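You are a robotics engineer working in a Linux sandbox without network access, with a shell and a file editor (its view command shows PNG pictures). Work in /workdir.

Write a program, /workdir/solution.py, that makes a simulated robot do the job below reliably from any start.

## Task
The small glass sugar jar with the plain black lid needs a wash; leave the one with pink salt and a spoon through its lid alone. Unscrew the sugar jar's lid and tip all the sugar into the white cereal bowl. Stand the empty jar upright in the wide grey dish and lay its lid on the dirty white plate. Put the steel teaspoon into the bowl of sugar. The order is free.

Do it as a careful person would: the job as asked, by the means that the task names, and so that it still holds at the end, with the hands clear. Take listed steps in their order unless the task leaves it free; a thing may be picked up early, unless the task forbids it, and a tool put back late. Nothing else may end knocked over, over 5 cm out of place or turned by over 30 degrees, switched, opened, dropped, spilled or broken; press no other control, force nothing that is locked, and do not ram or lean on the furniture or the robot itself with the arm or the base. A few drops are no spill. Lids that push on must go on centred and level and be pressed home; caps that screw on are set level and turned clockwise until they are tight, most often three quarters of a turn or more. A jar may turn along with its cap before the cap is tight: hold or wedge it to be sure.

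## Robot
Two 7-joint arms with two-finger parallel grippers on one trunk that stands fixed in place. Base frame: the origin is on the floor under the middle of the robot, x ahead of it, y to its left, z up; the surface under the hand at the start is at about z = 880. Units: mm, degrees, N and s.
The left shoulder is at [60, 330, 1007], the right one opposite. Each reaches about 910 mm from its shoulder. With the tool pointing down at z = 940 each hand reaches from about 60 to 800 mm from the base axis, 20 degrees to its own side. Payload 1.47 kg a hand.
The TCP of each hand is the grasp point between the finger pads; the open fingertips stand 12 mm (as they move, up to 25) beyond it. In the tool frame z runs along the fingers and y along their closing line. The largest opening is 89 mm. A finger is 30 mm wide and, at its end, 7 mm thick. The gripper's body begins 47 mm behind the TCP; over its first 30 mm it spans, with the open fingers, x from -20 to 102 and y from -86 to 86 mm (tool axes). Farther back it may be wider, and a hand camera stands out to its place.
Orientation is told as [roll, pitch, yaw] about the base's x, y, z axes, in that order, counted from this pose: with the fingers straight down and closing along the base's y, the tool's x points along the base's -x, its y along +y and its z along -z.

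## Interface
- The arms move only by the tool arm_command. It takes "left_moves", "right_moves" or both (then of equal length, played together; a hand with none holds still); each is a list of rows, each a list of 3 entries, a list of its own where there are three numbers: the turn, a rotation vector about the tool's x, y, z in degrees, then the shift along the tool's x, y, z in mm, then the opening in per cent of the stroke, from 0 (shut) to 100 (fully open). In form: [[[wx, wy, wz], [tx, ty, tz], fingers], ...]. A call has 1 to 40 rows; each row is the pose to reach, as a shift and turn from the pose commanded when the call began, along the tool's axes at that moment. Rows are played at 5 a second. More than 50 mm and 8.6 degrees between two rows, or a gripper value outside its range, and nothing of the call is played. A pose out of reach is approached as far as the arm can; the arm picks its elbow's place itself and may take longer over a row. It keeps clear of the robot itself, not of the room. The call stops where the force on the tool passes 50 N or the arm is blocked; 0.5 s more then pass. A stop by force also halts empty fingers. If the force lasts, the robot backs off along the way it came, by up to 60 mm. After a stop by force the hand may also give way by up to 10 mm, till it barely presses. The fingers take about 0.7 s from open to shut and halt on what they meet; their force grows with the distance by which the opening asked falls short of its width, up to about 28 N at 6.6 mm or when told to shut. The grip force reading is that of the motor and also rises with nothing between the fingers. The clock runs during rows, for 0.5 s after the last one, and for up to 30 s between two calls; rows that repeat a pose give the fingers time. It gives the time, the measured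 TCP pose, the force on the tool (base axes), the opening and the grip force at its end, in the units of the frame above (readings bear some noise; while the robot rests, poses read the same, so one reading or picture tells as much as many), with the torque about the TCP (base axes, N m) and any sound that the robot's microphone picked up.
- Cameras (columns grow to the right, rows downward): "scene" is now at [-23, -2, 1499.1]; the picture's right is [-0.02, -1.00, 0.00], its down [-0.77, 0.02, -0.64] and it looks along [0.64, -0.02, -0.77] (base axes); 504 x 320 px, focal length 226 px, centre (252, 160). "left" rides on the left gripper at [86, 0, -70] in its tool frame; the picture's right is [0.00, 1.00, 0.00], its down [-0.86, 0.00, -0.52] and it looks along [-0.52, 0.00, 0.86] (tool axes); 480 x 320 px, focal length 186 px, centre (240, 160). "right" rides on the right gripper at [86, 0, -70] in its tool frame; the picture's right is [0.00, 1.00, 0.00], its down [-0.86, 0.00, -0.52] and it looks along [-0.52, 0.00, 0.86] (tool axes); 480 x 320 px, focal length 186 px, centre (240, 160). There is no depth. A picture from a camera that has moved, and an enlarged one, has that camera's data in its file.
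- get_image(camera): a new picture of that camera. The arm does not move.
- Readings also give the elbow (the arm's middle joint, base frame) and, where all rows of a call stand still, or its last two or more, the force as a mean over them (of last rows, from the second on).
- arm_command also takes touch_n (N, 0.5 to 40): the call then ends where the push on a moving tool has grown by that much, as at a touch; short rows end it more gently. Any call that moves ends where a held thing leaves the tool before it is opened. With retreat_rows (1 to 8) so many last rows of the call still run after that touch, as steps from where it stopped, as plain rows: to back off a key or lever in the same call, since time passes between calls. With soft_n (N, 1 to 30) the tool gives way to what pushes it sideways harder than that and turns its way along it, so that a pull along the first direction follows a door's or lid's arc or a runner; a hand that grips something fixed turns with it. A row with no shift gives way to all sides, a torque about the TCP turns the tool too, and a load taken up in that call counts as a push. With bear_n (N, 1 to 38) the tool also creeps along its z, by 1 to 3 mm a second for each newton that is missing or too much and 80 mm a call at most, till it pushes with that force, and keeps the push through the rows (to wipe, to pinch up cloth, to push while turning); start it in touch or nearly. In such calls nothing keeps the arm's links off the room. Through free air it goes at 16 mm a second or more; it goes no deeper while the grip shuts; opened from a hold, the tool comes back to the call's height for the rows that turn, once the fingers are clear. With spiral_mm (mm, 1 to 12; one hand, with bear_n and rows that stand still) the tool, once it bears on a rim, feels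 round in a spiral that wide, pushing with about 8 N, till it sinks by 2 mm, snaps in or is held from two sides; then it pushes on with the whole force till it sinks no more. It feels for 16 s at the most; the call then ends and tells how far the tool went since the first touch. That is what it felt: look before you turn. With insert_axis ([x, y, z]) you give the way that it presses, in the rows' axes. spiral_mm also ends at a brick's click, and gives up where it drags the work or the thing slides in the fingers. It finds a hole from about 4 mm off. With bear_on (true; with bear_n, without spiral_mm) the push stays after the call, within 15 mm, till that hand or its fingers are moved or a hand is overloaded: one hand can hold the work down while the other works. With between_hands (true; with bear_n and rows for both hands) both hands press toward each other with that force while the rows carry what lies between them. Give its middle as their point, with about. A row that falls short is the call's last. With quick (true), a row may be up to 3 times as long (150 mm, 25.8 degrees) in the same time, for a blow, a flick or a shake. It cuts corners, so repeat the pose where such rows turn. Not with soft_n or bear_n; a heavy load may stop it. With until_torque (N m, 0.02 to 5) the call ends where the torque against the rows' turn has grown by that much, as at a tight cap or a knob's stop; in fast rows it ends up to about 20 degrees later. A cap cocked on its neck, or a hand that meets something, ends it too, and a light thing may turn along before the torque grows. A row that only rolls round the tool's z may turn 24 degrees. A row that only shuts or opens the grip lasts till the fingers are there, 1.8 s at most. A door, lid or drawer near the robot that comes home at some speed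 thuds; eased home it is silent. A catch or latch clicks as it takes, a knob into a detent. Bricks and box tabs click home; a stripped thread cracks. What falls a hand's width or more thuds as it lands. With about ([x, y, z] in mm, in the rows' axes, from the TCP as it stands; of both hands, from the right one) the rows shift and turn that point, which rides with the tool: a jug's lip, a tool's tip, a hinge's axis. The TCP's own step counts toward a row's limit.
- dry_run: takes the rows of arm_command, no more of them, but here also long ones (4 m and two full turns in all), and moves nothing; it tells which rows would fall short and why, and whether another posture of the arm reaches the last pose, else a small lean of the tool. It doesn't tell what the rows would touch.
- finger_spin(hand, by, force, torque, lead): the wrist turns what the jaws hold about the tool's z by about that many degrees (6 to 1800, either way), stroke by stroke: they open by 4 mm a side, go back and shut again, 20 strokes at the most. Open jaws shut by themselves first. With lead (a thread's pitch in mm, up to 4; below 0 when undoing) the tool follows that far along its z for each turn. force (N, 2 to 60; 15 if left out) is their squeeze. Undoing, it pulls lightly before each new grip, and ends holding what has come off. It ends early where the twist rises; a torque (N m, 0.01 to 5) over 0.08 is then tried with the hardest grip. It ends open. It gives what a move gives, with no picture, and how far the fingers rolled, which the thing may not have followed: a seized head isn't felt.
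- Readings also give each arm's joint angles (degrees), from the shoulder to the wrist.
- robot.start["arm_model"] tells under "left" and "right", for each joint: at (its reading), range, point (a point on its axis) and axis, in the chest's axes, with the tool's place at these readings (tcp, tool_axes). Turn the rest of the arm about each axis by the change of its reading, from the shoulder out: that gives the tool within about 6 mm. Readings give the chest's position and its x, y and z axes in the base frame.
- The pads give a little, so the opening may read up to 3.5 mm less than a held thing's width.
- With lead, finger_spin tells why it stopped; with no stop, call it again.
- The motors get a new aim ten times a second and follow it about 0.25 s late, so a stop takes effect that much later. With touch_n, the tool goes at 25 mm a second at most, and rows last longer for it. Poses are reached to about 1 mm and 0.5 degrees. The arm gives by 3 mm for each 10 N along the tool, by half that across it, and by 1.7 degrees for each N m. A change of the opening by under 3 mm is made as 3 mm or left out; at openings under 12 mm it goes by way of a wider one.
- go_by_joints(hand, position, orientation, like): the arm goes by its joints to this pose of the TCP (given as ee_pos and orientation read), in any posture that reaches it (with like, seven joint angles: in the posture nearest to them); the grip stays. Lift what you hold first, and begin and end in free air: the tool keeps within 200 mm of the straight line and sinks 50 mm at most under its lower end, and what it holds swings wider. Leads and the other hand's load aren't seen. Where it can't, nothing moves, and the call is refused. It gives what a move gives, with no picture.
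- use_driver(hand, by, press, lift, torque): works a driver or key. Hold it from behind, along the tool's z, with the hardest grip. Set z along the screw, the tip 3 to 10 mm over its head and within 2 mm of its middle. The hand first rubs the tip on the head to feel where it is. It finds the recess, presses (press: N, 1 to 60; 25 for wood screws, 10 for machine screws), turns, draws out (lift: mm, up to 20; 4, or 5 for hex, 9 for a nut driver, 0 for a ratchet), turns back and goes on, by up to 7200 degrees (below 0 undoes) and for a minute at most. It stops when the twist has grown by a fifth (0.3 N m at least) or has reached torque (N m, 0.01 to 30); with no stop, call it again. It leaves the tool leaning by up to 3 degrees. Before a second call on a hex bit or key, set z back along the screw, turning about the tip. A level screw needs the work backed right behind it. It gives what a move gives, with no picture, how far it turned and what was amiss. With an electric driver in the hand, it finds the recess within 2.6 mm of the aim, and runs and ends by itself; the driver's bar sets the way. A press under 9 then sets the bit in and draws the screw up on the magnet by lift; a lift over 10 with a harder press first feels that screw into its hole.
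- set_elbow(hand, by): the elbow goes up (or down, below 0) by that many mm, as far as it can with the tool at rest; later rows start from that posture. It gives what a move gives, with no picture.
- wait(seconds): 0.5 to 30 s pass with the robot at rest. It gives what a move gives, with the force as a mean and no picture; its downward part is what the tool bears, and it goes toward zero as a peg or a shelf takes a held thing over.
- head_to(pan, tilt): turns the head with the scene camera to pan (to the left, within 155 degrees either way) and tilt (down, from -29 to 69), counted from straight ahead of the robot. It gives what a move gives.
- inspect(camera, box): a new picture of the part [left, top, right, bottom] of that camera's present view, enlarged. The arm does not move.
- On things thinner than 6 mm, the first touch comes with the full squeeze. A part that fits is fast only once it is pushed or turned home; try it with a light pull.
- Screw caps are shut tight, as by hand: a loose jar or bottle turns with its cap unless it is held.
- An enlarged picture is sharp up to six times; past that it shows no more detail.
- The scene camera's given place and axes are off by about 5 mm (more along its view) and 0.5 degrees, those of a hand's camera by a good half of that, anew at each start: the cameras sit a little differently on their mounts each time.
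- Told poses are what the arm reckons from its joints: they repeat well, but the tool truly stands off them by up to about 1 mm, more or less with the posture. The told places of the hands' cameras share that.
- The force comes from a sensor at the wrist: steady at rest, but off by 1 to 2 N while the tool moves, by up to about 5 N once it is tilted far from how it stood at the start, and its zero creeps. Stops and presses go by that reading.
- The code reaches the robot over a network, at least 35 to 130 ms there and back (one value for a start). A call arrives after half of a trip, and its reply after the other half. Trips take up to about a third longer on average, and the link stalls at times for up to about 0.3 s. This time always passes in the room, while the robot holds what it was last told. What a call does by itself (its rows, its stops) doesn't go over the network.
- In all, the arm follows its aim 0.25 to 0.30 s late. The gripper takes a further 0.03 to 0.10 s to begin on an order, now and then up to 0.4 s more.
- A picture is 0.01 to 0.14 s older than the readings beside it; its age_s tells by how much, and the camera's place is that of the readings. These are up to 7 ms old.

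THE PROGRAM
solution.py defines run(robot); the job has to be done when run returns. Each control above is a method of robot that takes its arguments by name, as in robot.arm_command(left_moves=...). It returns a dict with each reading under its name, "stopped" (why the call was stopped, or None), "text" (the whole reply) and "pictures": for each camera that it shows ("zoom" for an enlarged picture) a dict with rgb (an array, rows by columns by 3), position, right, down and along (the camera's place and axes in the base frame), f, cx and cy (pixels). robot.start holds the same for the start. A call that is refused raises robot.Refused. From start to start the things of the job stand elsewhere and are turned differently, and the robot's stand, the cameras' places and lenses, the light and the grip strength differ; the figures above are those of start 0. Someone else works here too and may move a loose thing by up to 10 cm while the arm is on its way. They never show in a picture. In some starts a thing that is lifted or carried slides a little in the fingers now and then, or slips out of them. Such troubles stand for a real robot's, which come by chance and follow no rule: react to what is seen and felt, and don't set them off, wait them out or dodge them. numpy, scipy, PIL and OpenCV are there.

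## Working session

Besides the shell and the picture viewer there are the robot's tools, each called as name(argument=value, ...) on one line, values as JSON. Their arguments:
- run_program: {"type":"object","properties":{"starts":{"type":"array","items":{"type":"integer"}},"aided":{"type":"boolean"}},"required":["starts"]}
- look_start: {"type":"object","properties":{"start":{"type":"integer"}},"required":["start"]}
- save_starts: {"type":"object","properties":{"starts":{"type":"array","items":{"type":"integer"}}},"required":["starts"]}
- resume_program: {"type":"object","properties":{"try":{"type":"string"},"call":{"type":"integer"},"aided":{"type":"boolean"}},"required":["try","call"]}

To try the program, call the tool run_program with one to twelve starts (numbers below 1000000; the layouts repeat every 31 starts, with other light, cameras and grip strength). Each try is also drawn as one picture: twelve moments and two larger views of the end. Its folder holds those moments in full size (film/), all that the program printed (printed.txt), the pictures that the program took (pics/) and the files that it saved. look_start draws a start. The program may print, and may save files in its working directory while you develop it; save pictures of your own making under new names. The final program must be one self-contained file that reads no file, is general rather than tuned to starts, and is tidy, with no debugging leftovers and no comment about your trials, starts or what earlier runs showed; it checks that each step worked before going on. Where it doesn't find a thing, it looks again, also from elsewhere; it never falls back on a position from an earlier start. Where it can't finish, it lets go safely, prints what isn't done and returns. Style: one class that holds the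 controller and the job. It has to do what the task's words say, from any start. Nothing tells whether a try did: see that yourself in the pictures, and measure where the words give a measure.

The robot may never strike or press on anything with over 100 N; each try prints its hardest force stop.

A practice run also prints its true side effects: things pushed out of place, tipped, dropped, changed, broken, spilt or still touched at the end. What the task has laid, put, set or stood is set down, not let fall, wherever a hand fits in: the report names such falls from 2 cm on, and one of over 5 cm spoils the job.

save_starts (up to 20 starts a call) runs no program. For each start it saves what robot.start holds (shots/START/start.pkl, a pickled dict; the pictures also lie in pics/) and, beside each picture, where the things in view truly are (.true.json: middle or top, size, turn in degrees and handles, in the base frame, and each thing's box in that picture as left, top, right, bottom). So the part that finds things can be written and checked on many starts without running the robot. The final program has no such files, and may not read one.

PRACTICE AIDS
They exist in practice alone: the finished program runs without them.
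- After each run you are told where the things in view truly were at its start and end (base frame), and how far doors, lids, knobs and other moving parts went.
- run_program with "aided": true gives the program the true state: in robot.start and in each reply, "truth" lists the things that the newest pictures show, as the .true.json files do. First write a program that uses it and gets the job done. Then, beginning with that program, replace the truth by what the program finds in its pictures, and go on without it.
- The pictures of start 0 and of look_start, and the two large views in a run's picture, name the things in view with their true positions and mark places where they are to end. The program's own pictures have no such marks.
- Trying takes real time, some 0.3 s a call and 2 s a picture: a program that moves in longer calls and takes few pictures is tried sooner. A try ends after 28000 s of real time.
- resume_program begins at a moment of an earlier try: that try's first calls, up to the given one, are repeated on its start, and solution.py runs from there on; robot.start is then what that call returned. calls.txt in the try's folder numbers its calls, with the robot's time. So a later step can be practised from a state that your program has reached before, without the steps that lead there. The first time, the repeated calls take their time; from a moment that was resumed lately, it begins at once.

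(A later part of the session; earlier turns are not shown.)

```bash
cd /workdir && sed -n 520,900p solution.py
```

```text
            centres, radii = self.balls(hand, self.joints(hand), self.state[f"{hand}_width"], self.held[hand])
            for offset, radius in zip(centres[0] - position, radii + (-1 if hand == camera else 10)):
                distance = np.linalg.norm(offset)
                if distance > radius + 5:
                    hidden = rays @ offset > np.sqrt(distance ** 2 - radius ** 2)
                    nearness = np.maximum(nearness, hidden / np.float32(distance))
        nearness = cv2.resize(nearness, red.shape[::-1], interpolation=cv2.INTER_NEAREST)
        colours = np.dstack([(red + green + blue) / 3, (red + green) / 2 - blue, red - green])
        view = SimpleNamespace(position=position, axes=axes, f=picture["f"], middle=(picture["cx"], picture["cy"]))
        view.layers = np.dstack([colours[..., :2], self.bare_counter(view, colours, nearness == 0), 1 - nearness])
        return view

    def snap(self, camera, zoom=False):
        """A new view from a camera; with zoom, enlarged on the middle of the counter and the things found so far."""
        view = self.view(self.robot.get_image(camera=camera)["pictures"][camera], camera)
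        if zoom:
            areas = [self.middle + square(300, 300)]
            areas += [place + along(40) + square(130, 130) for place in self.at.values()]
            corners = np.clip(self.project(view, np.reshape(areas, (-1, 3))), 0, view.layers.shape[1::-1])
            if np.ptp(corners, axis=0).min() > 40:
                box = [int(edge) for edge in (*corners.min(0), *corners.max(0))]
                view = self.view(self.robot.inspect(camera=camera, box=box)["pictures"]["zoom"], camera)
        return view

    @staticmethod
    def project(view, points):
        """Column and row at which points show in a view."""
        local = (points - view.position) @ view.axes.T
        return (view.f * local[..., :2] / np.maximum(local[..., 2:], 1) + view.middle - 0.5).astype(np.float32)

    def sample(self, view, layers, points):
        """The values of a view's layers where points show in it."""
        return cv2.remap(layers.astype(np.float32), self.project(view, points), None, cv2.INTER_LINEAR)

    def flatten(self, view, points):
        """The layers of a view at a level grid of points, and the size of its pixels there in cells."""
        distance = np.linalg.norm(points - view.position, axis=-1)
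        size = distance / view.f / CELL
        layers = cv2.GaussianBlur(view.layers[..., :3], (0, 0), np.clip(0.4 / size.min(), 0.3, 2))
        free = self.sample(view, view.layers[..., 3], points) > 1 - 1 / distance
        light, warm, bare = self.sample(view, layers, points).transpose(2, 0, 1)
        return light, warm, bare, ndimage.minimum_filter(free, 5), np.maximum(size, 1)

    def bare_counter(self, view, colours, free):
        """The pixels that show bare counter: large, smooth patches of its colour."""
        smooth = (ndimage.gaussian_gradient_magnitude(colours[..., 0], 1) < 0.028) & free
        colours = cv2.GaussianBlur(colours, (0, 0), 1.5)
        samples = self.sample(view, np.dstack([colours, smooth]), self.middle + square(300, 10)).reshape(-1, 4)
        samples = samples[samples[:, 3] > 0.99, :3]
        if len(samples) < 20:
            return np.zeros_like(smooth)
        usual = np.median(samples[samples[:, 1] >= np.percentile(samples[:, 1], 40)], 0)
        alike = np.all(np.abs(colours - usual + (0.3, -0.01, 0)) < (0.7, 0.075, 0.04), 2)
        labels = ndimage.label(ndimage.binary_opening(smooth & alike))[0]
        areas = np.bincount(labels.ravel())[1:]
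        large = np.isin(labels, 1 + np.flatnonzero(areas > 0.15 * areas.max(initial=0)))
        return ndimage.binary_dilation(large, iterations=2)

    def map_clutter(self, views):
        """Carve away the space through which bare counter is seen; what stays on the counter is clutter.

        It is no taller than its foot can bear, and may be a little wider higher up.
        """
        grid, heights = self.middle + square(800, 10), np.arange(0.0, CLUTTER_HEIGHT, 10)
        votes = np.array([sum(self.sample(view, view.layers[..., 2], grid + along(height)) > 0.5 for view in views)
                          for height in heights])
        sure = cv2.findNonZero(np.uint8(ndimage.binary_opening(votes[0] > 1, iterations=2)))
        if sure is None:
            raise RuntimeError("the counter was not found")
        counter = cv2.fillConvexPoly(np.zeros(grid.shape[:2], np.uint8), cv2.convexHull(sure), 1)
        taken = (votes[0] == 0) & (np.maximum.accumulate(counter) > 0)
        for name, place in self.at.items():
            taken &= apart(grid, place) > SHAPES[name][1] + 25
        steady = 100 * (ndimage.maximum_filter(ndimage.distance_transform_edt(taken), 5) - 0.95)
        self.clutter = np.minimum.accumulate(votes == 0) & taken & (heights[:, None, None] < steady)
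        self.clutter[4:] = ndimage.binary_dilation(self.clutter[4:], np.ones((1, 3, 3)), 2, votes[4:] == 0)
        self.spots = grid[(ndimage.distance_transform_edt(counter) > 7) & ~taken]
        self.clear_away()

    def clear_away(self):
        """Take the spoon, once found, out of the clutter, and measure the room that is left."""
        if "spoon" in self.at:
            offsets = (self.middle + square(800, 10) - self.at["spoon"]) @ turn(along(self.spoon_heading))
            self.clutter &= np.any(np.abs(offsets[..., :2]) > (80, 30), 2)
        self.gaps = 10 * ndimage.distance_transform_edt(~self.clutter)

    def room(self, points):
        """Distance from points to the clutter, which goes on above the map. Till it is mapped, it may be anywhere."""
        if self.clutter is None:
            return points[..., 2] - COUNTER - CLUTTER_HEIGHT
        cells = (points - self.middle + (800, 800, 0)) / 10
        return ndimage.map_coordinates(self.gaps, np.moveaxis(cells, -1, 0)[[2, 0, 1]], order=1, mode="nearest")

    @staticmethod
    def gather(image, pattern):
        """Weighted mean of an image under a pattern, for every place of the pattern."""
        pattern = (pattern / np.abs(pattern).sum()).astype(np.float32)
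        return cv2.filter2D(image.astype(np.float32), -1, pattern, borderType=cv2.BORDER_CONSTANT)

    @staticmethod
    def slope(image, blur):
        """The gradient of an image, as complex numbers."""
        return ndimage.gaussian_filter(image, blur, (1, 0)) + 1j * ndimage.gaussian_filter(image, blur, (0, 1))

    def match_round(self, name, view, points, expected):
        """How well a round thing would fit a view at each point, and how much of it would show.

        Where it is expected, its outline counts even if the light gives it another tone.
        """
        outlines, darker, cooler = LOOKS[name]
        fit = 1.0
        for radius, height in outlines[::-1]:
            light, warm, _, free, size = self.flatten(view, points + along(height))
            offsets = square(radius + 25) @ (1, 1j, 0)
            out = np.abs(offsets) - radius
            ring = np.exp(-(out / 1.5) ** 2 / 2)
            across = ring * np.exp(2j * np.angle(offsets))
            slopes = [size * self.slope(light, 0.7), size * self.slope(2 * warm, 1.2)]
            edges = free * np.sum(np.square(slopes), 0) / (np.sum(np.abs(slopes) ** 2, 0) + 0.012 ** 2)
            agreement = (self.gather(edges.real, across.real) + self.gather(edges.imag, across.imag)) * 2 / np.pi
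            fit = fit * np.maximum(0.02, agreement) ** (1 / len(outlines))
        for layer, band in ((light, darker), (warm, cooler)):
            if band and free.any():
                layer = free * (layer - np.median(layer[free]))
                outside, inside = (self.gather(layer, zone) / (self.gather(free, zone) + 0.01)
                                   for zone in ((out > 5) & (out < 22), (out < -4) & (out > -35)))
                fit *= np.maximum(0.7 * expected, np.interp(outside - inside, band, (0, 1, 1, 0)))
        return fit[None], self.gather(free, ring)

    def match_spoon(self, view, points):
        """The same for the spoon, for each heading: its head and handle must stand out from a quiet ground."""
        light, warm, bare, free, _ = self.flatten(view, points + along(8))

        def stand_out(layer, unit):
            usual = np.median(layer[free]) if free.any() else 0
            coded = np.clip(128 + free * (layer - usual) * 8 / unit, 0, 255).astype(np.uint8)
            return (coded.astype(float) - cv2.medianBlur(coded, 25)) / 8

        odd = stand_out(light, 0.1) ** 2 + np.minimum(0, stand_out(cv2.GaussianBlur(warm, (0, 0), 1), 0.04)) ** 2
        odd = free * odd / (1 + odd)
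        solid, restless = ndimage.grey_closing(odd, 3), odd + 0.15 * ~free
        fits = []
        for heading in HEADINGS:
            x, y, _ = (square(100) @ turn(along(heading))).transpose(2, 0, 1)
            head = np.hypot((x - 47) / 1.5, y)
            handle = np.hypot(np.maximum(0, np.abs(x + 27) - 42), y)
            around = (head > 20) & (handle > 8)
            parts = [self.gather(solid, inner) - 1.5 * self.gather(restless, around & outer)
                     for inner, outer in ((head < 14, head < 30), (np.exp(-(handle / 3) ** 2), handle < 20))]
            fits.append(np.sqrt(np.prod(np.maximum(0, parts), 0)))
        disc = np.linalg.norm(square(60), axis=2) < 60
        seen = self.gather(free, disc)
        return 1.3 * np.array(fits) * np.minimum(seen, 2.5 * self.gather(bare, disc)), seen

    def find(self, name, views, centre, span):
        """The best fit for a thing within span of a place; where it is known to have been, less will do.

        The views may disagree as far as they are in doubt.
        """
        kind = "open jar" if name == "jar" and self.opened else name
        points = centre + square(span + 25 + (SHAPES[name][1] if name in SHAPES else 70))
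        headings = level(HEADINGS if name == "spoon" else np.zeros(1))

        def around(place, distance, direction):
            aligned = (headings @ direction > 0.95) | (distance >= LOST)
            return (apart(points, place) < distance) & aligned[:, None, None]

        known = max(MOVED, self.doubt[name]) if name in self.at else 0
        expected = around(self.at.get(name, centre), known, level(self.spoon_heading * (name == "spoon")))
        total, shown, fits = 0.0, 0.0, []
        for view in views:
            if name == "spoon":
                fit, seen = self.match_spoon(view, points)
            else:
                fit, seen = self.match_round(kind, view, points, expected[0] & (known < LOST))
            doubt = 2 + np.linalg.norm(view.position - centre) / 100
            slack = 2 * int(doubt / CELL) + 1
            total = total + ndimage.maximum_filter(fit, (3, slack, slack), mode=("wrap", "constant", "constant"))
            shown = shown + seen
            fits.append((fit, seen, doubt))
        score = total / (shown + 0.5) * (np.abs(points - centre).max(2) <= span) * (1 + 0.6 * expected)
        turned, *cell = np.unravel_index(score.argmax(), score.shape)
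        best = points[tuple(cell)]
        results, weights = [], []
        for fit, seen, doubt in fits:
            fit = fit * around(best, 1.5 * doubt + 3, headings[turned]) + 1e-6 * around(best, 1, headings[turned])
            peak = np.maximum(0, fit - 0.85 * fit.max())
            peak /= peak.sum()
            doubt = 2 + (doubt - 2) / max(0.6, seen[tuple(cell)])
            results.append(np.r_[np.tensordot(peak.sum(0), points, 2), peak.sum((1, 2)) @ headings, doubt])
            weights.append(fit.max() ** 3 / doubt ** 2)
        place, direction, (doubt,) = np.split(np.average(results, 0, weights), (3, 6))
        return SimpleNamespace(score=score.max(), place=place, heading=bearing(direction), doubt=doubt,
                               shown=shown[len(shown) // 2, len(shown) // 2])

    def lid_on_jar(self, views):
        """Whether the lid has fallen back onto the jar's mouth."""
        points = self.at["jar"] + square(90)
        fits = [self.match_round("jar", view, points, False)[0][0] for view in views]
        return np.mean([fit[apart(points, self.at["jar"]) < 25].max() for fit in fits]) > FOUND

    def handle_in_bowl(self, view, heading):
        """How clearly a view shows a thin line that rises from the bowl's floor over its rim at about this heading."""
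        _, radius, height, depth = SHAPES["bowl"]
        heading, sway = np.mgrid[heading - 16:heading + 16:0.5, -20:21:4.0].reshape(2, -1, 1)
        floor = self.at["bowl"] + along(depth + 6) + along(sway, level(heading + 90))
        rim = self.at["bowl"] + along(height + 4) + radius * level(heading)
        lines = floor + np.linspace(0.5, 1.2, 24)[:, None] * (rim - floor)
        middle, *sides = (self.sample(view, view.layers, lines + side * level(heading + 90)) for side in (0, 8, -8))
        steps = np.array(sides)[..., 0] - middle[..., 0]
        contrast = np.abs(steps).min(0) * (steps.prod(0) > 0)
        free = np.all(np.array([middle, *sides])[..., 3] == 1, 0)
        return np.max(np.sum(np.minimum(1, contrast / 0.12) * free, 1) / (np.sum(free, 1) + 3))

    def spoon_in_bowl(self, views):
        """Whether most of the views show a handle in the bowl, at whatever heading."""
        return any(np.median([self.handle_in_bowl(view, heading) for view in views]) > 0.5
                   for heading in range(0, 360, 30))

    def grains_in_jar(self, hand):
        """The share of the held jar's floor that is speckled."""
        view, (tcp, tool), offsets = self.snap(hand), self.pose(hand), square(24)
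        floor = tcp + tool @ self.held[hand].foot + along(8) + offsets
        speckles = self.sample(view, cv2.cornerMinEigenVal(view.layers[..., 0].astype(np.float32), 5), floor)
        return np.mean(speckles[np.linalg.norm(offsets, axis=2) < 24] > 0.003)

    def believe(self, name, found, refine=True):
        """Take over a place that is new or, with refine, better seen than the known one. Says if it is new."""
        new = name not in self.at or apart(found.place, self.at[name]) > MOVED + found.doubt
        if new or refine and found.doubt < max(CLOSE, self.doubt[name]):
            self.at[name], self.doubt[name] = found.place, found.doubt
            if name == "spoon":
                self.spoon_heading = found.heading
        return new

    def has_moved(self, name, cameras=CAMERAS, refine=True):
        """Look at a thing again, and say whether it has been moved. A faint fit at its old place says no."""
        found = self.find(name, [self.snap(camera) for camera in cameras], self.at[name], 125)
        if found.score >= FOUND:
            return self.believe(name, found, refine)
        still_there = found.score > FOUND / 2 and apart(found.place, self.at[name]) < MOVED
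        if found.shown > 0.8 and not still_there:
            raise RuntimeError(f"the {name} is no longer where it was")
        return False

    def survey(self):
        """Find the things that the next steps need, looking from more places while any is missing."""
        free = [hand for hand in self.upper_first() if not self.held[hand]]
        for hand in free:
            self.park(hand)
            self.release(hand)
        self.note(self.robot.head_to(pan=self.ahead, tilt=48))
        views = [self.snap("scene", zoom=True)] + [self.snap(hand) for hand in HANDS]
        if self.doubt.get("lid") == LOST and self.lid_on_jar(views):
            del self.at["lid"], self.doubt["lid"]
            self.opened = False
        names = ["bowl", "dish", "plate", "jar"] + ["lid"] * self.opened + ["spoon"] * (self.poured and not self.dipped)
        missing = [name for name in names if name not in [held.name for held in self.held.values() if held]]
        for attempt, aside in enumerate((None, 20, -10, 45)):
            for hand in free if aside else ():
                self.travel(hand, self.overhead_posture(hand, aside))
                views.append(self.snap(hand))
                self.park(hand)
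            if aside or self.clutter is not None:
                missing = [name for name in missing if not self.locate(name, views, widely=attempt > 1)]
            if not missing:
                break
        if missing == ["spoon"] and self.spoon_in_bowl(views):
            self.dipped = True
        elif missing:
            raise RuntimeError(f"the {missing[0]} was not found")
        if self.clutter is None:
            self.map_clutter(views + self.first_views + [self.snap("scene")])
        self.clear_away()

    def locate(self, name, views, widely):
        """Search for a thing near where it last was, or else anywhere on the counter."""
        areas = [(self.at[name], 125, FOUND)] if name in self.at else []
        if widely or not areas:
            areas.append((self.middle, 420 if name == "spoon" else 620, SURE))
        for centre, span, enough in areas:
            found = self.find(name, views, centre, span)
            if found.score > enough and (self.spots is None or apart(self.spots, found.place).min() < 100):
                self.believe(name, found)
                return True
        return False

    # ------------------------------------------------------------------ plans

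    def toward(self, hand, place):
        """Heading from a shoulder to a place."""
        return bearing(place - self.arms[hand].points[0])

    def jar_load(self, grip, width=JAR_WIDTH):
        """The jar as it lies in the hand, with room for it to slide down: its axis and its balls, in tool axes."""
        axis = facing(0.0, grip[0])[2]
        foot = along(JAR_DEPTH) - grip[1] * axis
        edge = foot + (9 - SLIDE) * axis + 25 * level(np.arange(0, 360, 45)) @ facing(0.0, grip[0])
        balls = np.r_[np.c_[foot + along([12, 46, 80], axis), [36] * 3], np.c_[edge, [10] * 8]]
        return SimpleNamespace(name="jar", grip=grip, axis=axis, foot=foot, width=width, balls=balls)

    def lid_load(self, width):
        """The lid as it lies in the hand."""
        balls = np.c_[24 * level(np.arange(0, 360, 60)) + along(10), [12] * 6]
        return SimpleNamespace(name="lid", width=width, balls=balls)

    def plan_side(self, hand, grip, foot, placing=False, favour=None, near=None):
        """Plan to take the jar from the side at foot(), or to stand it there."""
        def script(heading, back):
            tool = facing(heading, grip[0])
            tcp = foot() + along(grip[1]) - JAR_DEPTH * tool[..., 2]
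            above = tcp + along(2 * LIFT if placing else LIFT)
            poses = [(tcp - along(back, level(heading)) + along(110), tool), (tcp, tool), (above, tool)]
            cost = ((back - 60) / 40) ** 2 + (0 if favour is None else ((heading - favour) / 60) ** 4)
            return poses[::-1] if placing else poses, cost

        ahead = self.toward(hand, foot())
        ranges = [(ahead - 85, ahead + 85), (10, 80)]
        if placing:
            return self.plan(hand, script, ranges, ("jar", "counter", "dish"), near=near, load=self.jar_load(grip))
        return self.plan(hand, script, ranges, ("jar",), near=near)

    def plan_twist(self, hand, hold):
        """Plan the strokes on the lid, with the camera turned away from the holding hand."""
        def script(first, span, back):
            last, top = np.minimum(first + span, 50), self.at["jar"] + along(LID_TOP + 0 * first)
            begin, end = facing(hold.values[0] + first, 90), facing(hold.values[0] + last, 90)
            above = top + along(100) - along(back, level(self.toward(hand, self.at["jar"])))
            poses = [(above, begin), (top + along(35), begin), (top, begin), (top, end), (top + along(40), end)]
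            return poses, ((100 - last + first) / 18) ** 2 + (back / 30) ** 2

        return self.plan(hand, script, [(-50, 0), (50, 110), (0, 70)], touch=("jar",), partner=hold.keys[1])

    def plan_lid(self, hand, placing=False, **scene):
        """Plan to take the loose lid from above, or to lay it on the plate."""
        def script(heading, lean, short):
            tool = facing(heading, 90 - lean)
            tcp = place() - along(short, level(ahead))
            poses = [(tcp + along(100) - along(30, level(ahead)), tool), (tcp + along(LIFT), tool), (tcp, tool)]
            return [poses[1], poses[2], poses[1], poses[0]] if placing else poses, (lean / 5) ** 2 + (short / 8) ** 2

        def place():
            if placing:
                return self.at["plate"] + along(SHAPES["plate"][3] + LID_GRIP)
            return self.at["lid"] + along(LID_GRIP + 2)

        ahead = self.toward(hand, place())
        return self.plan(hand, script, [(ahead - 150, ahead + 150), (-14, 14), (0, 20 * placing)],
                         ("counter", "plate", "lid"), load=self.lid_load(JAR_WIDTH) if placing else None, **scene)

    def plan_pour(self, hand, **scene):
        """Plan to roll the jar over the bowl till it stands on its head."""
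        load = self.jar_load(HIGH_GRIP)
        mouth = along(JAR_DEPTH) + (JAR_HEIGHT - HIGH_GRIP[1]) * load.axis

        def script(heading, way, last_pitch, drift, lift):
            poses = []
            for roll, height in ((0, 210), (45, 198), (90, 152), (112, 142), (134, 146), (156, 152), (178, 152)):
                pitch = HIGH_GRIP[0] + (last_pitch - HIGH_GRIP[0]) * max(0, roll / 90 - 1)
                tool = facing(heading + drift * roll / 180, pitch, np.where(way < 0, -roll, roll))
                place = self.at["bowl"] + along(height + lift * roll / 180) - 28 * (tool @ load.axis) * (1, 1, 0)
                poses.append((place - tool @ mouth, tool))
            return poses, ((last_pitch + 4) / 5) ** 2 + (drift / 25) ** 2 + (lift / 15) ** 2

        ahead = self.toward(hand, self.at["bowl"])
        return self.plan(hand, script, [(ahead - 85, ahead + 85), (-1, 1), (-8, 12), (-40, 40), (0, 30)],
                         opening=JAR_WIDTH, load=load, **scene)

    def plan_pinch(self, hand, flip):
        """Plan to pinch the spoon's handle, the camera over its head (flip 0) or its end (180)."""
        def script(lean, sway, behind):
            heading = self.spoon_heading + flip
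            tool = turn(along(sway, level(heading))) @ facing(heading, 90 - lean)
            tip = self.at["spoon"] - along(behind, level(self.spoon_heading))
            rise = 1 + 16 * np.abs(tool[..., 2, 0]) + 10 * np.abs(tool[..., 2, 1])
            tcp = tip + along(rise) - 25 * tool[..., 2]
            poses = [(tcp - 40 * tool[..., 2] + along(50), tool), (tcp, tool), (tcp + along(LIFT), tool)]
            return poses, (lean / 10) ** 2 + (sway / 4) ** 2 + ((behind - 12) / 8) ** 2

        return self.plan(hand, script, [(-40, 40), (-16, 16), (-6, 42)], opening=SPOON_OPENING, touch=("counter",))
```

```bash
cd /workdir && sed -n 900,1292p solution.py
```

```text
    def spoon_load(self, pinch):
        """The spoon as it lies in the hand: its axes, its head and its balls, in tool axes."""
        tcp, tool = pinch.poses()[1]
        points = (self.at["spoon"] + along(5) + along(np.linspace(50, -60, 5), level(self.spoon_heading)) - tcp) @ tool
        return SimpleNamespace(name="spoon", axes=tool.T @ turn(along(self.spoon_heading)), head=points[0],
                               width=6.0, balls=np.c_[points, [25] * 5])

    def plan_dip(self, hand, load, **scene):
        """Plan to lower the spoon, head first, till it lies in the sugar and leans on the rim."""
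        def script(heading, slope):
            tool = turn(along(heading)) @ turn(along(slope, np.array([0, 1, 0]))) @ load.axes.T
            tcp = self.at["bowl"] + along(SHAPES["bowl"][3] + 12) + 10 * level(heading) - tool @ load.head
            poses = [(tcp + along(90), tool), (tcp, tool), (tcp - 50 * tool[..., 2] + along(60), tool)]
            return poses, ((slope - 38) / 5) ** 2

        return self.plan(hand, script, [(-180, 180), (35, 50)], ("counter", "bowl"), SPOON_OPENING, load=load, **scene)

    def plan_unscrewing(self, foot):
        """The best way to share holding and twisting between the hands, were the jar at foot."""
        options, kept = [], self.at["jar"]
        self.at["jar"] = foot
        for holder in sorted(HANDS, key=lambda hand: -apart(self.at["plate"], self.arms[hand].points[0])):
            turner = OTHER[holder]
            hold = self.plan_side(holder, LOW_GRIP, lambda: self.at["jar"], favour=self.toward(turner, foot))
            twist = self.plan_twist(turner, hold)
            lay = self.plan_lid(turner, placing=True, near=twist.keys[-1], partner=hold.keys[1])
            options.append(SimpleNamespace(hold=hold, cost=max(hold.cost, twist.cost, lay.cost)))
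            if options[-1].cost < GOOD:
                break
        self.at["jar"] = kept
        return cheapest(options)

    def plan_carry(self, goal, grips):
        """The best hand and grip to carry the jar to goal()."""
        options = []
        for grip in grips:
            for hand in HANDS:
                take = self.plan_side(hand, grip, lambda: self.at["jar"])
                put = self.plan_side(hand, grip, goal, placing=True, near=take.keys[-1])
                options.append(SimpleNamespace(hand=hand, grip=grip, cost=max(take.cost, put.cost)))
            if cheapest(options).cost < GOOD:
                break
        return cheapest(options)

    def free_spots(self):
        """Bare places between the things on the counter, those handiest for both arms first."""
        spots = self.spots
        gaps = [apart(spots, place) - SHAPES[name][1] for name, place in self.at.items()
                if name in SHAPES and name != "jar"]
        gap = np.min(gaps + [self.room(spots + along(10))], 0)
        reach = np.array([apart(spots, self.arms[hand].points[0]) for hand in HANDS])
        cost = np.sum(((reach - 530) / 70) ** 2, 0) + (np.maximum(0, 140 - gap) / 25) ** 2
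        chosen = []
        for spot in spots[np.argsort(cost)][gap[np.argsort(cost)] > 60]:
            if len(chosen) < 5 and all(apart(spot, other) > 55 for other in chosen):
                chosen.append(spot)
        return chosen

    # ------------------------------------------------------------------ handling

    def approach(self, name, planner):
        """Go to a plan's first pose and look again; plan anew if the thing is no longer there."""
        for _ in range(6):
            plan = planner()
            if plan.cost > BEARABLE:
                raise RuntimeError(f"the {plan.hand} hand has no safe way to the {name or 'jar'}")
            if not (self.travel(plan.hand, plan.first) and self.in_reach(plan.hand, plan.way() + plan.poses())):
                self.refused.append((plan.hand, plan.keys[-1]))
                continue
            self.move(plan.hand, *(plan.way()[1:] or plan.poses()[:1]), step=25)
            cameras = [plan.hand] if name == "spoon" else CAMERAS  # From afar, the spoon shows too faintly.
            if name is None or not self.has_moved(name, cameras):
                return plan
        raise RuntimeError(f"the {plan.hand} hand did not get to the {name or 'jar'}")

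    def close_in(self, name, plan, index, short=0.0):
        """Go to a plan's key pose, or so far short over it, in stages, keeping an eye on the thing."""
        for _ in range(6):
            tcp, tool = plan.poses()[index]
            stages = between(self.aim[plan.hand], (tcp + along(short), tool), 45, 30)
            self.move(plan.hand, stages[0])
            if self.has_moved(name, [plan.hand], refine=False):
                raise RuntimeError(f"the {name} was moved")
            if len(stages) == 1:
                break
        return plan.poses()

    def alone(self, plan):
        """Get the other arm out of a plan's way."""
        self.park(OTHER[plan.hand])
        return plan

    def hold_jar(self, hand, grip, **wishes):
        """Close a hand round the standing jar."""
        plan = self.approach("jar", lambda: self.plan_side(hand, grip, lambda: self.at["jar"], **wishes))
        self.move(hand, self.close_in("jar", plan, 1)[1])
        self.grip(hand, "jar", JAR_WIDTH - 6, JAR_WIDTH + 5)
        self.centre_jar(hand)
        return plan

    def centre_jar(self, hand):
        """The jar stands midway between the fingers that are shut on it."""
        tcp, tool = self.pose(hand)
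        self.at["jar"][:2] += ((tcp - self.at["jar"]) @ tool[:, 1]) * tool[:2, 1]

    def lift_jar(self, hand, grip):
        """Take the standing jar and raise it a little."""
        plan = self.hold_jar(hand, grip)
        above = plan.poses()[2]
        self.held[hand], self.came_from = self.jar_load(grip), self.at.pop("jar")
        self.move(hand, above)

    def set_down(self, hand, above, down):
        """Lower what a hand holds from one pose to about the other, till it touches, and let go of it."""
        self.move(hand, above)
        if not self.move(hand, (down[0] - along(12), down[1]), step=4, touch=3.5):
            raise RuntimeError(f"the {self.held[hand].name} found nothing to rest on")
        self.fallen.discard(self.held[hand].name)
        self.release(hand)

    def stand_jar(self, hand, name, foot):
        """Stand the held jar at foot(), which lies on the named thing or, with None, on the counter."""
        grip = self.held[hand].grip
        plan = self.approach(name, lambda: self.plan_side(hand, grip, foot, placing=True))
        if self.poured and self.grains_in_jar(hand) > 0.25:
            print("Some sugar is still in the jar.")
            self.poured = self.pours >= POURS
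        above, down, away = plan.poses()
        self.set_down(hand, above, down)
        self.at["jar"], self.doubt["jar"] = foot().copy(), MOVED
        self.move(hand, away)
        self.has_moved("jar", [hand])

    def dish_floor(self):
        return self.at["dish"] + along(SHAPES["dish"][3])

    def carry_jar(self, carry, name, foot):
        """Pick the jar up and stand it elsewhere."""
        self.park(OTHER[carry.hand])
        self.lift_jar(carry.hand, carry.grip)
        self.stand_jar(carry.hand, name, foot)

    def bring_jar_near(self):
        """Give a plan for unscrewing, first moving the jar if both hands cannot work on it where it is."""
        best = self.plan_unscrewing(self.at["jar"])
        if best.cost < 1.5 * GOOD:
            return best
        move = None
        for spot in self.free_spots():
            there = self.plan_unscrewing(spot)
            if there.cost < best.cost - 5:
                carry = self.plan_carry(spot.copy, CARRY_GRIPS)
                if carry.cost < min(best.cost, BEARABLE):
                    best, move = there, (carry, None, spot.copy)
            if best.cost < GOOD:
                break
        if move:
            self.carry_jar(*move)
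        return best

    # ------------------------------------------------------------------ steps of the job

    def unscrew(self):
        """Hold the jar, turn the lid stroke by stroke till it comes off, and lay it on the plate."""
        shared = self.bring_jar_near()
        holder = shared.hold.hand
        turner = OTHER[holder]
        self.park(turner)
        hold = self.hold_jar(holder, LOW_GRIP, favour=self.toward(turner, self.at["jar"]), near=shared.hold.first)
        hold.keys[1] = self.joints(holder)
        twist = self.approach(None, lambda: self.plan_twist(turner, hold))
        self.move(turner, twist.poses()[1])
        self.has_moved("jar", [turner])
        self.centre_jar(holder)
        _, near, (top, begin), (_, end), away = twist.poses()
        rise = THREAD_PITCH * turn_between(begin, end)[2] / 360
        self.move(turner, near)
        at_rest = self.force(turner)[2]
        for stroke in range(12):
            grip = top + along(min(stroke * rise, 3))
            self.move(turner, (grip, begin), step=20, angle=20)
            width = self.grip(turner, "lid", JAR_WIDTH - 4, JAR_WIDTH + 7)
            self.move(turner, (grip + along(rise), end), angle=8)
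            if self.comes_off(turner, at_rest):
                break
            self.release(turner)
        else:
            raise RuntimeError("the lid did not come off")
        self.held[turner] = self.lid_load(width)
        self.opened = True
        self.move(turner, away, step=10)
        self.lay_lid(turner)
        self.release(holder)
        self.move(holder, hold.poses()[0])

    def comes_off(self, hand, at_rest):
        """Pull lightly at the lid, a little at a time; ease off again if it holds."""
        start = self.aim[hand]
        for _ in range(4):
            self.shift(hand, along(4))
            if at_rest - self.force(hand)[2] > 3:
                self.move(hand, start)
                return False
        return True

    def lay_lid(self, hand):
        """Lay the held lid on the plate."""
        above, down, *away = self.approach("plate", lambda: self.plan_lid(hand, placing=True)).poses()
        self.set_down(hand, above, down)
        self.at["lid"], self.doubt["lid"] = down[0] - along(LID_GRIP), MOVED
        self.move(hand, *away)
        self.has_moved("lid", [hand])
        self.park(hand)

    def fetch_lid(self):
        """Pick up the lid that lies loose."""
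        def best_grip():
            options = [self.plan_lid(hand) for hand in HANDS]
            for take in options:
                take.cost = max(take.cost, self.plan_lid(take.hand, placing=True, near=take.keys[1]).cost)
            return self.alone(cheapest(options))

        plan = self.approach("lid", best_grip)
        hand = plan.hand
        _, above, down = self.close_in("lid", plan, 1)
        self.move(hand, above, down)
        self.held[hand] = self.lid_load(self.grip(hand, "lid", JAR_WIDTH - 4, JAR_WIDTH + 7))
        del self.at["lid"]
        self.move(hand, above)

    def fetch_open_jar(self):
        """Pick up the open jar with the hand that can best pour from it and then stand it in the dish."""
        options = []
        for hand in HANDS:
            take = self.plan_side(hand, HIGH_GRIP, lambda: self.at["jar"])
            tip = self.plan_pour(hand, near=take.keys[-1])
            put = self.plan_side(hand, HIGH_GRIP, self.dish_floor, placing=True, near=tip.keys[0])
            options.append(SimpleNamespace(hand=hand, cost=max(take.cost, tip.cost) + min(put.cost, 2 * GOOD) / 3))
        self.lift_jar(self.alone(cheapest(options)).hand, HIGH_GRIP)

    def pour(self, hand):
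        """Tip the held jar over the bowl and shake it out; turn back at once if the bowl has been moved."""
        plan = self.approach("bowl", lambda: self.plan_pour(hand))
        poses = plan.poses()
        self.move(hand, *poses[:3])
        if self.has_moved("bowl"):
            return self.move(hand, *poses[1::-1])
        poses = plan.poses()
        self.move(hand, *poses[2:], angle=3)
        self.shake(hand)
        self.move(hand, *poses[-2::-1])
        self.poured, self.pours = True, self.pours + 1

    def go_on_with_jar(self, hand):
        """Pour from the held jar or stand it in the dish; where this hand or this grip won't do, put it aside."""
        grip = self.held[hand].grip
        if self.poured and self.plan_side(hand, grip, self.dish_floor, placing=True).cost < 2 * GOOD:
            self.stand_jar(hand, "dish", self.dish_floor)
        elif self.opened and not self.poured and grip == HIGH_GRIP and self.plan_pour(hand).cost < BEARABLE:
            self.pour(hand)
        else:
            self.stand_jar_aside(hand)

    def stand_jar_aside(self, hand):
        """Stand the jar on the counter: where it came from if it is still near there, else at a handy place."""
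        spots = [self.came_from] if apart(self.came_from, self.aim[hand][0]) < 60 else []
        self.stand_jar(hand, None, (spots + self.free_spots() + [self.came_from])[0].copy)

    def shake(self, hand):
        """Jog a hand up and down."""
        tcp, tool = self.aim[hand]
        self.move(hand, *[(tcp + along(12), tool), (tcp, tool)] * 3, (tcp, tool), (tcp, tool))

    def put_jar_in_dish(self):
        """Bring the empty jar from where it stands to the dish."""
        self.carry_jar(self.plan_carry(self.dish_floor, CARRY_GRIPS), "dish", self.dish_floor)

    def fetch_spoon(self):
        """Feel for the counter with the fingers astride the spoon's handle, pinch it and lift it."""
        def best_pinch():
            options = [self.plan_pinch(hand, flip) for hand in HANDS for flip in (0, 180)]
            for pinch in options:
                if pinch.cost < BEARABLE:
                    dip = self.plan_dip(pinch.hand, self.spoon_load(pinch), near=pinch.keys[-1])
                    pinch.cost = max(pinch.cost, dip.cost)
            return self.alone(cheapest(options))

        for hand in HANDS:
            self.park(hand)
        pinch = self.approach("spoon", best_pinch)
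        hand = pinch.hand
        self.release(hand, SPOON_OPENING)
        _, down, away = self.close_in("spoon", pinch, 1, short=18)
        self.move(hand, (down[0] + along(12), down[1]))
        self.move(hand, (down[0] - along(4), down[1]), step=3, touch=3)
        self.shift(hand, along(-SPOON_OPENING / 2 * abs(down[1][2, 1])))  # The lower finger rises as it shuts.
        self.grip(hand, "spoon", 1.5, 14)
        self.held[hand] = self.spoon_load(pinch)
        del self.at["spoon"]
        self.move(hand, away)

    def dip_spoon(self, hand):
        """Lay the held spoon in the bowl, and look whether it leans on the rim."""
        plan = self.approach("bowl", lambda: self.plan_dip(hand, self.held[hand]))
        above, down, away = plan.poses()
        self.move(hand, above, (down[0] + along(20), down[1]))
        self.move(hand, down, step=4, touch=2.5)
        self.release(hand, SPOON_OPENING)
        self.move(hand, away)
        self.release(hand)
        self.dipped = self.handle_in_bowl(self.snap(hand), plan.values[0] + 180) > 0.45

    # ------------------------------------------------------------------ the whole job

    def lies_in(self, name, vessel, slack):
        """Whether a thing has been set down in a vessel, rather than fallen into it."""
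        return {name, vessel} <= self.at.keys() - self.fallen and apart(self.at[name], self.at[vessel]) < slack

    def undone(self):
        """What is left of the job, in words."""
        tasks = {"the lid is not unscrewed": self.opened,
                 "the lid is not on the plate": self.lies_in("lid", "plate", 50),
                 "the sugar is not in the bowl": self.poured,
                 "the jar is not in the dish": self.poured and self.lies_in("jar", "dish", 40),
                 "the spoon is not in the bowl": self.dipped}
        return [task for task, done in tasks.items() if not done]

    def next_step(self):
        """What to do next, or None if it is time to look round."""
        when_holding = {"lid": self.lay_lid, "spoon": self.dip_spoon, "jar": self.go_on_with_jar}
        for hand, held in self.held.items():
            if held:
                return partial(when_holding[held.name], hand)
        if not self.opened:
            return self.unscrew
        if not self.lies_in("lid", "plate", 50):
            return self.fetch_lid
        if not self.poured:
            return self.fetch_open_jar
        if not self.lies_in("jar", "dish", 40):
            return self.put_jar_in_dish
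        return self.fetch_spoon if "spoon" in self.at else None

    def back_off(self):
        """Open the empty hands and draw them up and away from the counter."""
        for hand in self.upper_first():
            tcp, tool = self.aim[hand]
            if self.held[hand] or tcp[2] > COUNTER + 200:
                continue
            self.release(hand, STROKE if self.state[f"{hand}_width"] > SPOON_OPENING + 5 else SPOON_OPENING)
            with suppress(*self.mishaps):
                self.shift(hand, along(50) - 15 * tool[:, 2])
                self.shift(hand, along(40) - 30 * level(self.toward(hand, tcp)))

    def let_go(self, hand):
        """Put down what a hand still holds, without doing more of the job."""
        if self.held[hand].name == "jar":
            return self.stand_jar_aside(hand)
        self.shift(hand, along(COUNTER - self.aim[hand][0][2]), step=5, touch=3)
        self.release(hand, self.state[f"{hand}_width"] + 20)

    def run(self):
        """Look round and do the next steps till a last look finds all done; after a trouble, begin with a look."""
        troubles = Counter()
        for _ in range(ROUNDS):
            try:
                self.survey()
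                if not self.undone():
                    return
                for _ in range(8):
                    step = self.next_step()
                    if step is None:
                        break
                    step()
            except self.mishaps as trouble:
                print(f"Trouble: {trouble}.")
                self.back_off()
                self.doubt = {name: max(doubt, MOVED) for name, doubt in self.doubt.items()}
                troubles[str(trouble)] += 1
                if max(troubles.values()) >= REPEATS:
                    break
        for hand in self.upper_first():
            with suppress(*self.mishaps):
                if self.held[hand]:
                    self.let_go(hand)
                self.back_off()
                self.park(hand)
        print(f"Not done: {', '.join(self.undone()) or 'the last check'}.")


def run(robot):
    Job(robot).run()
```

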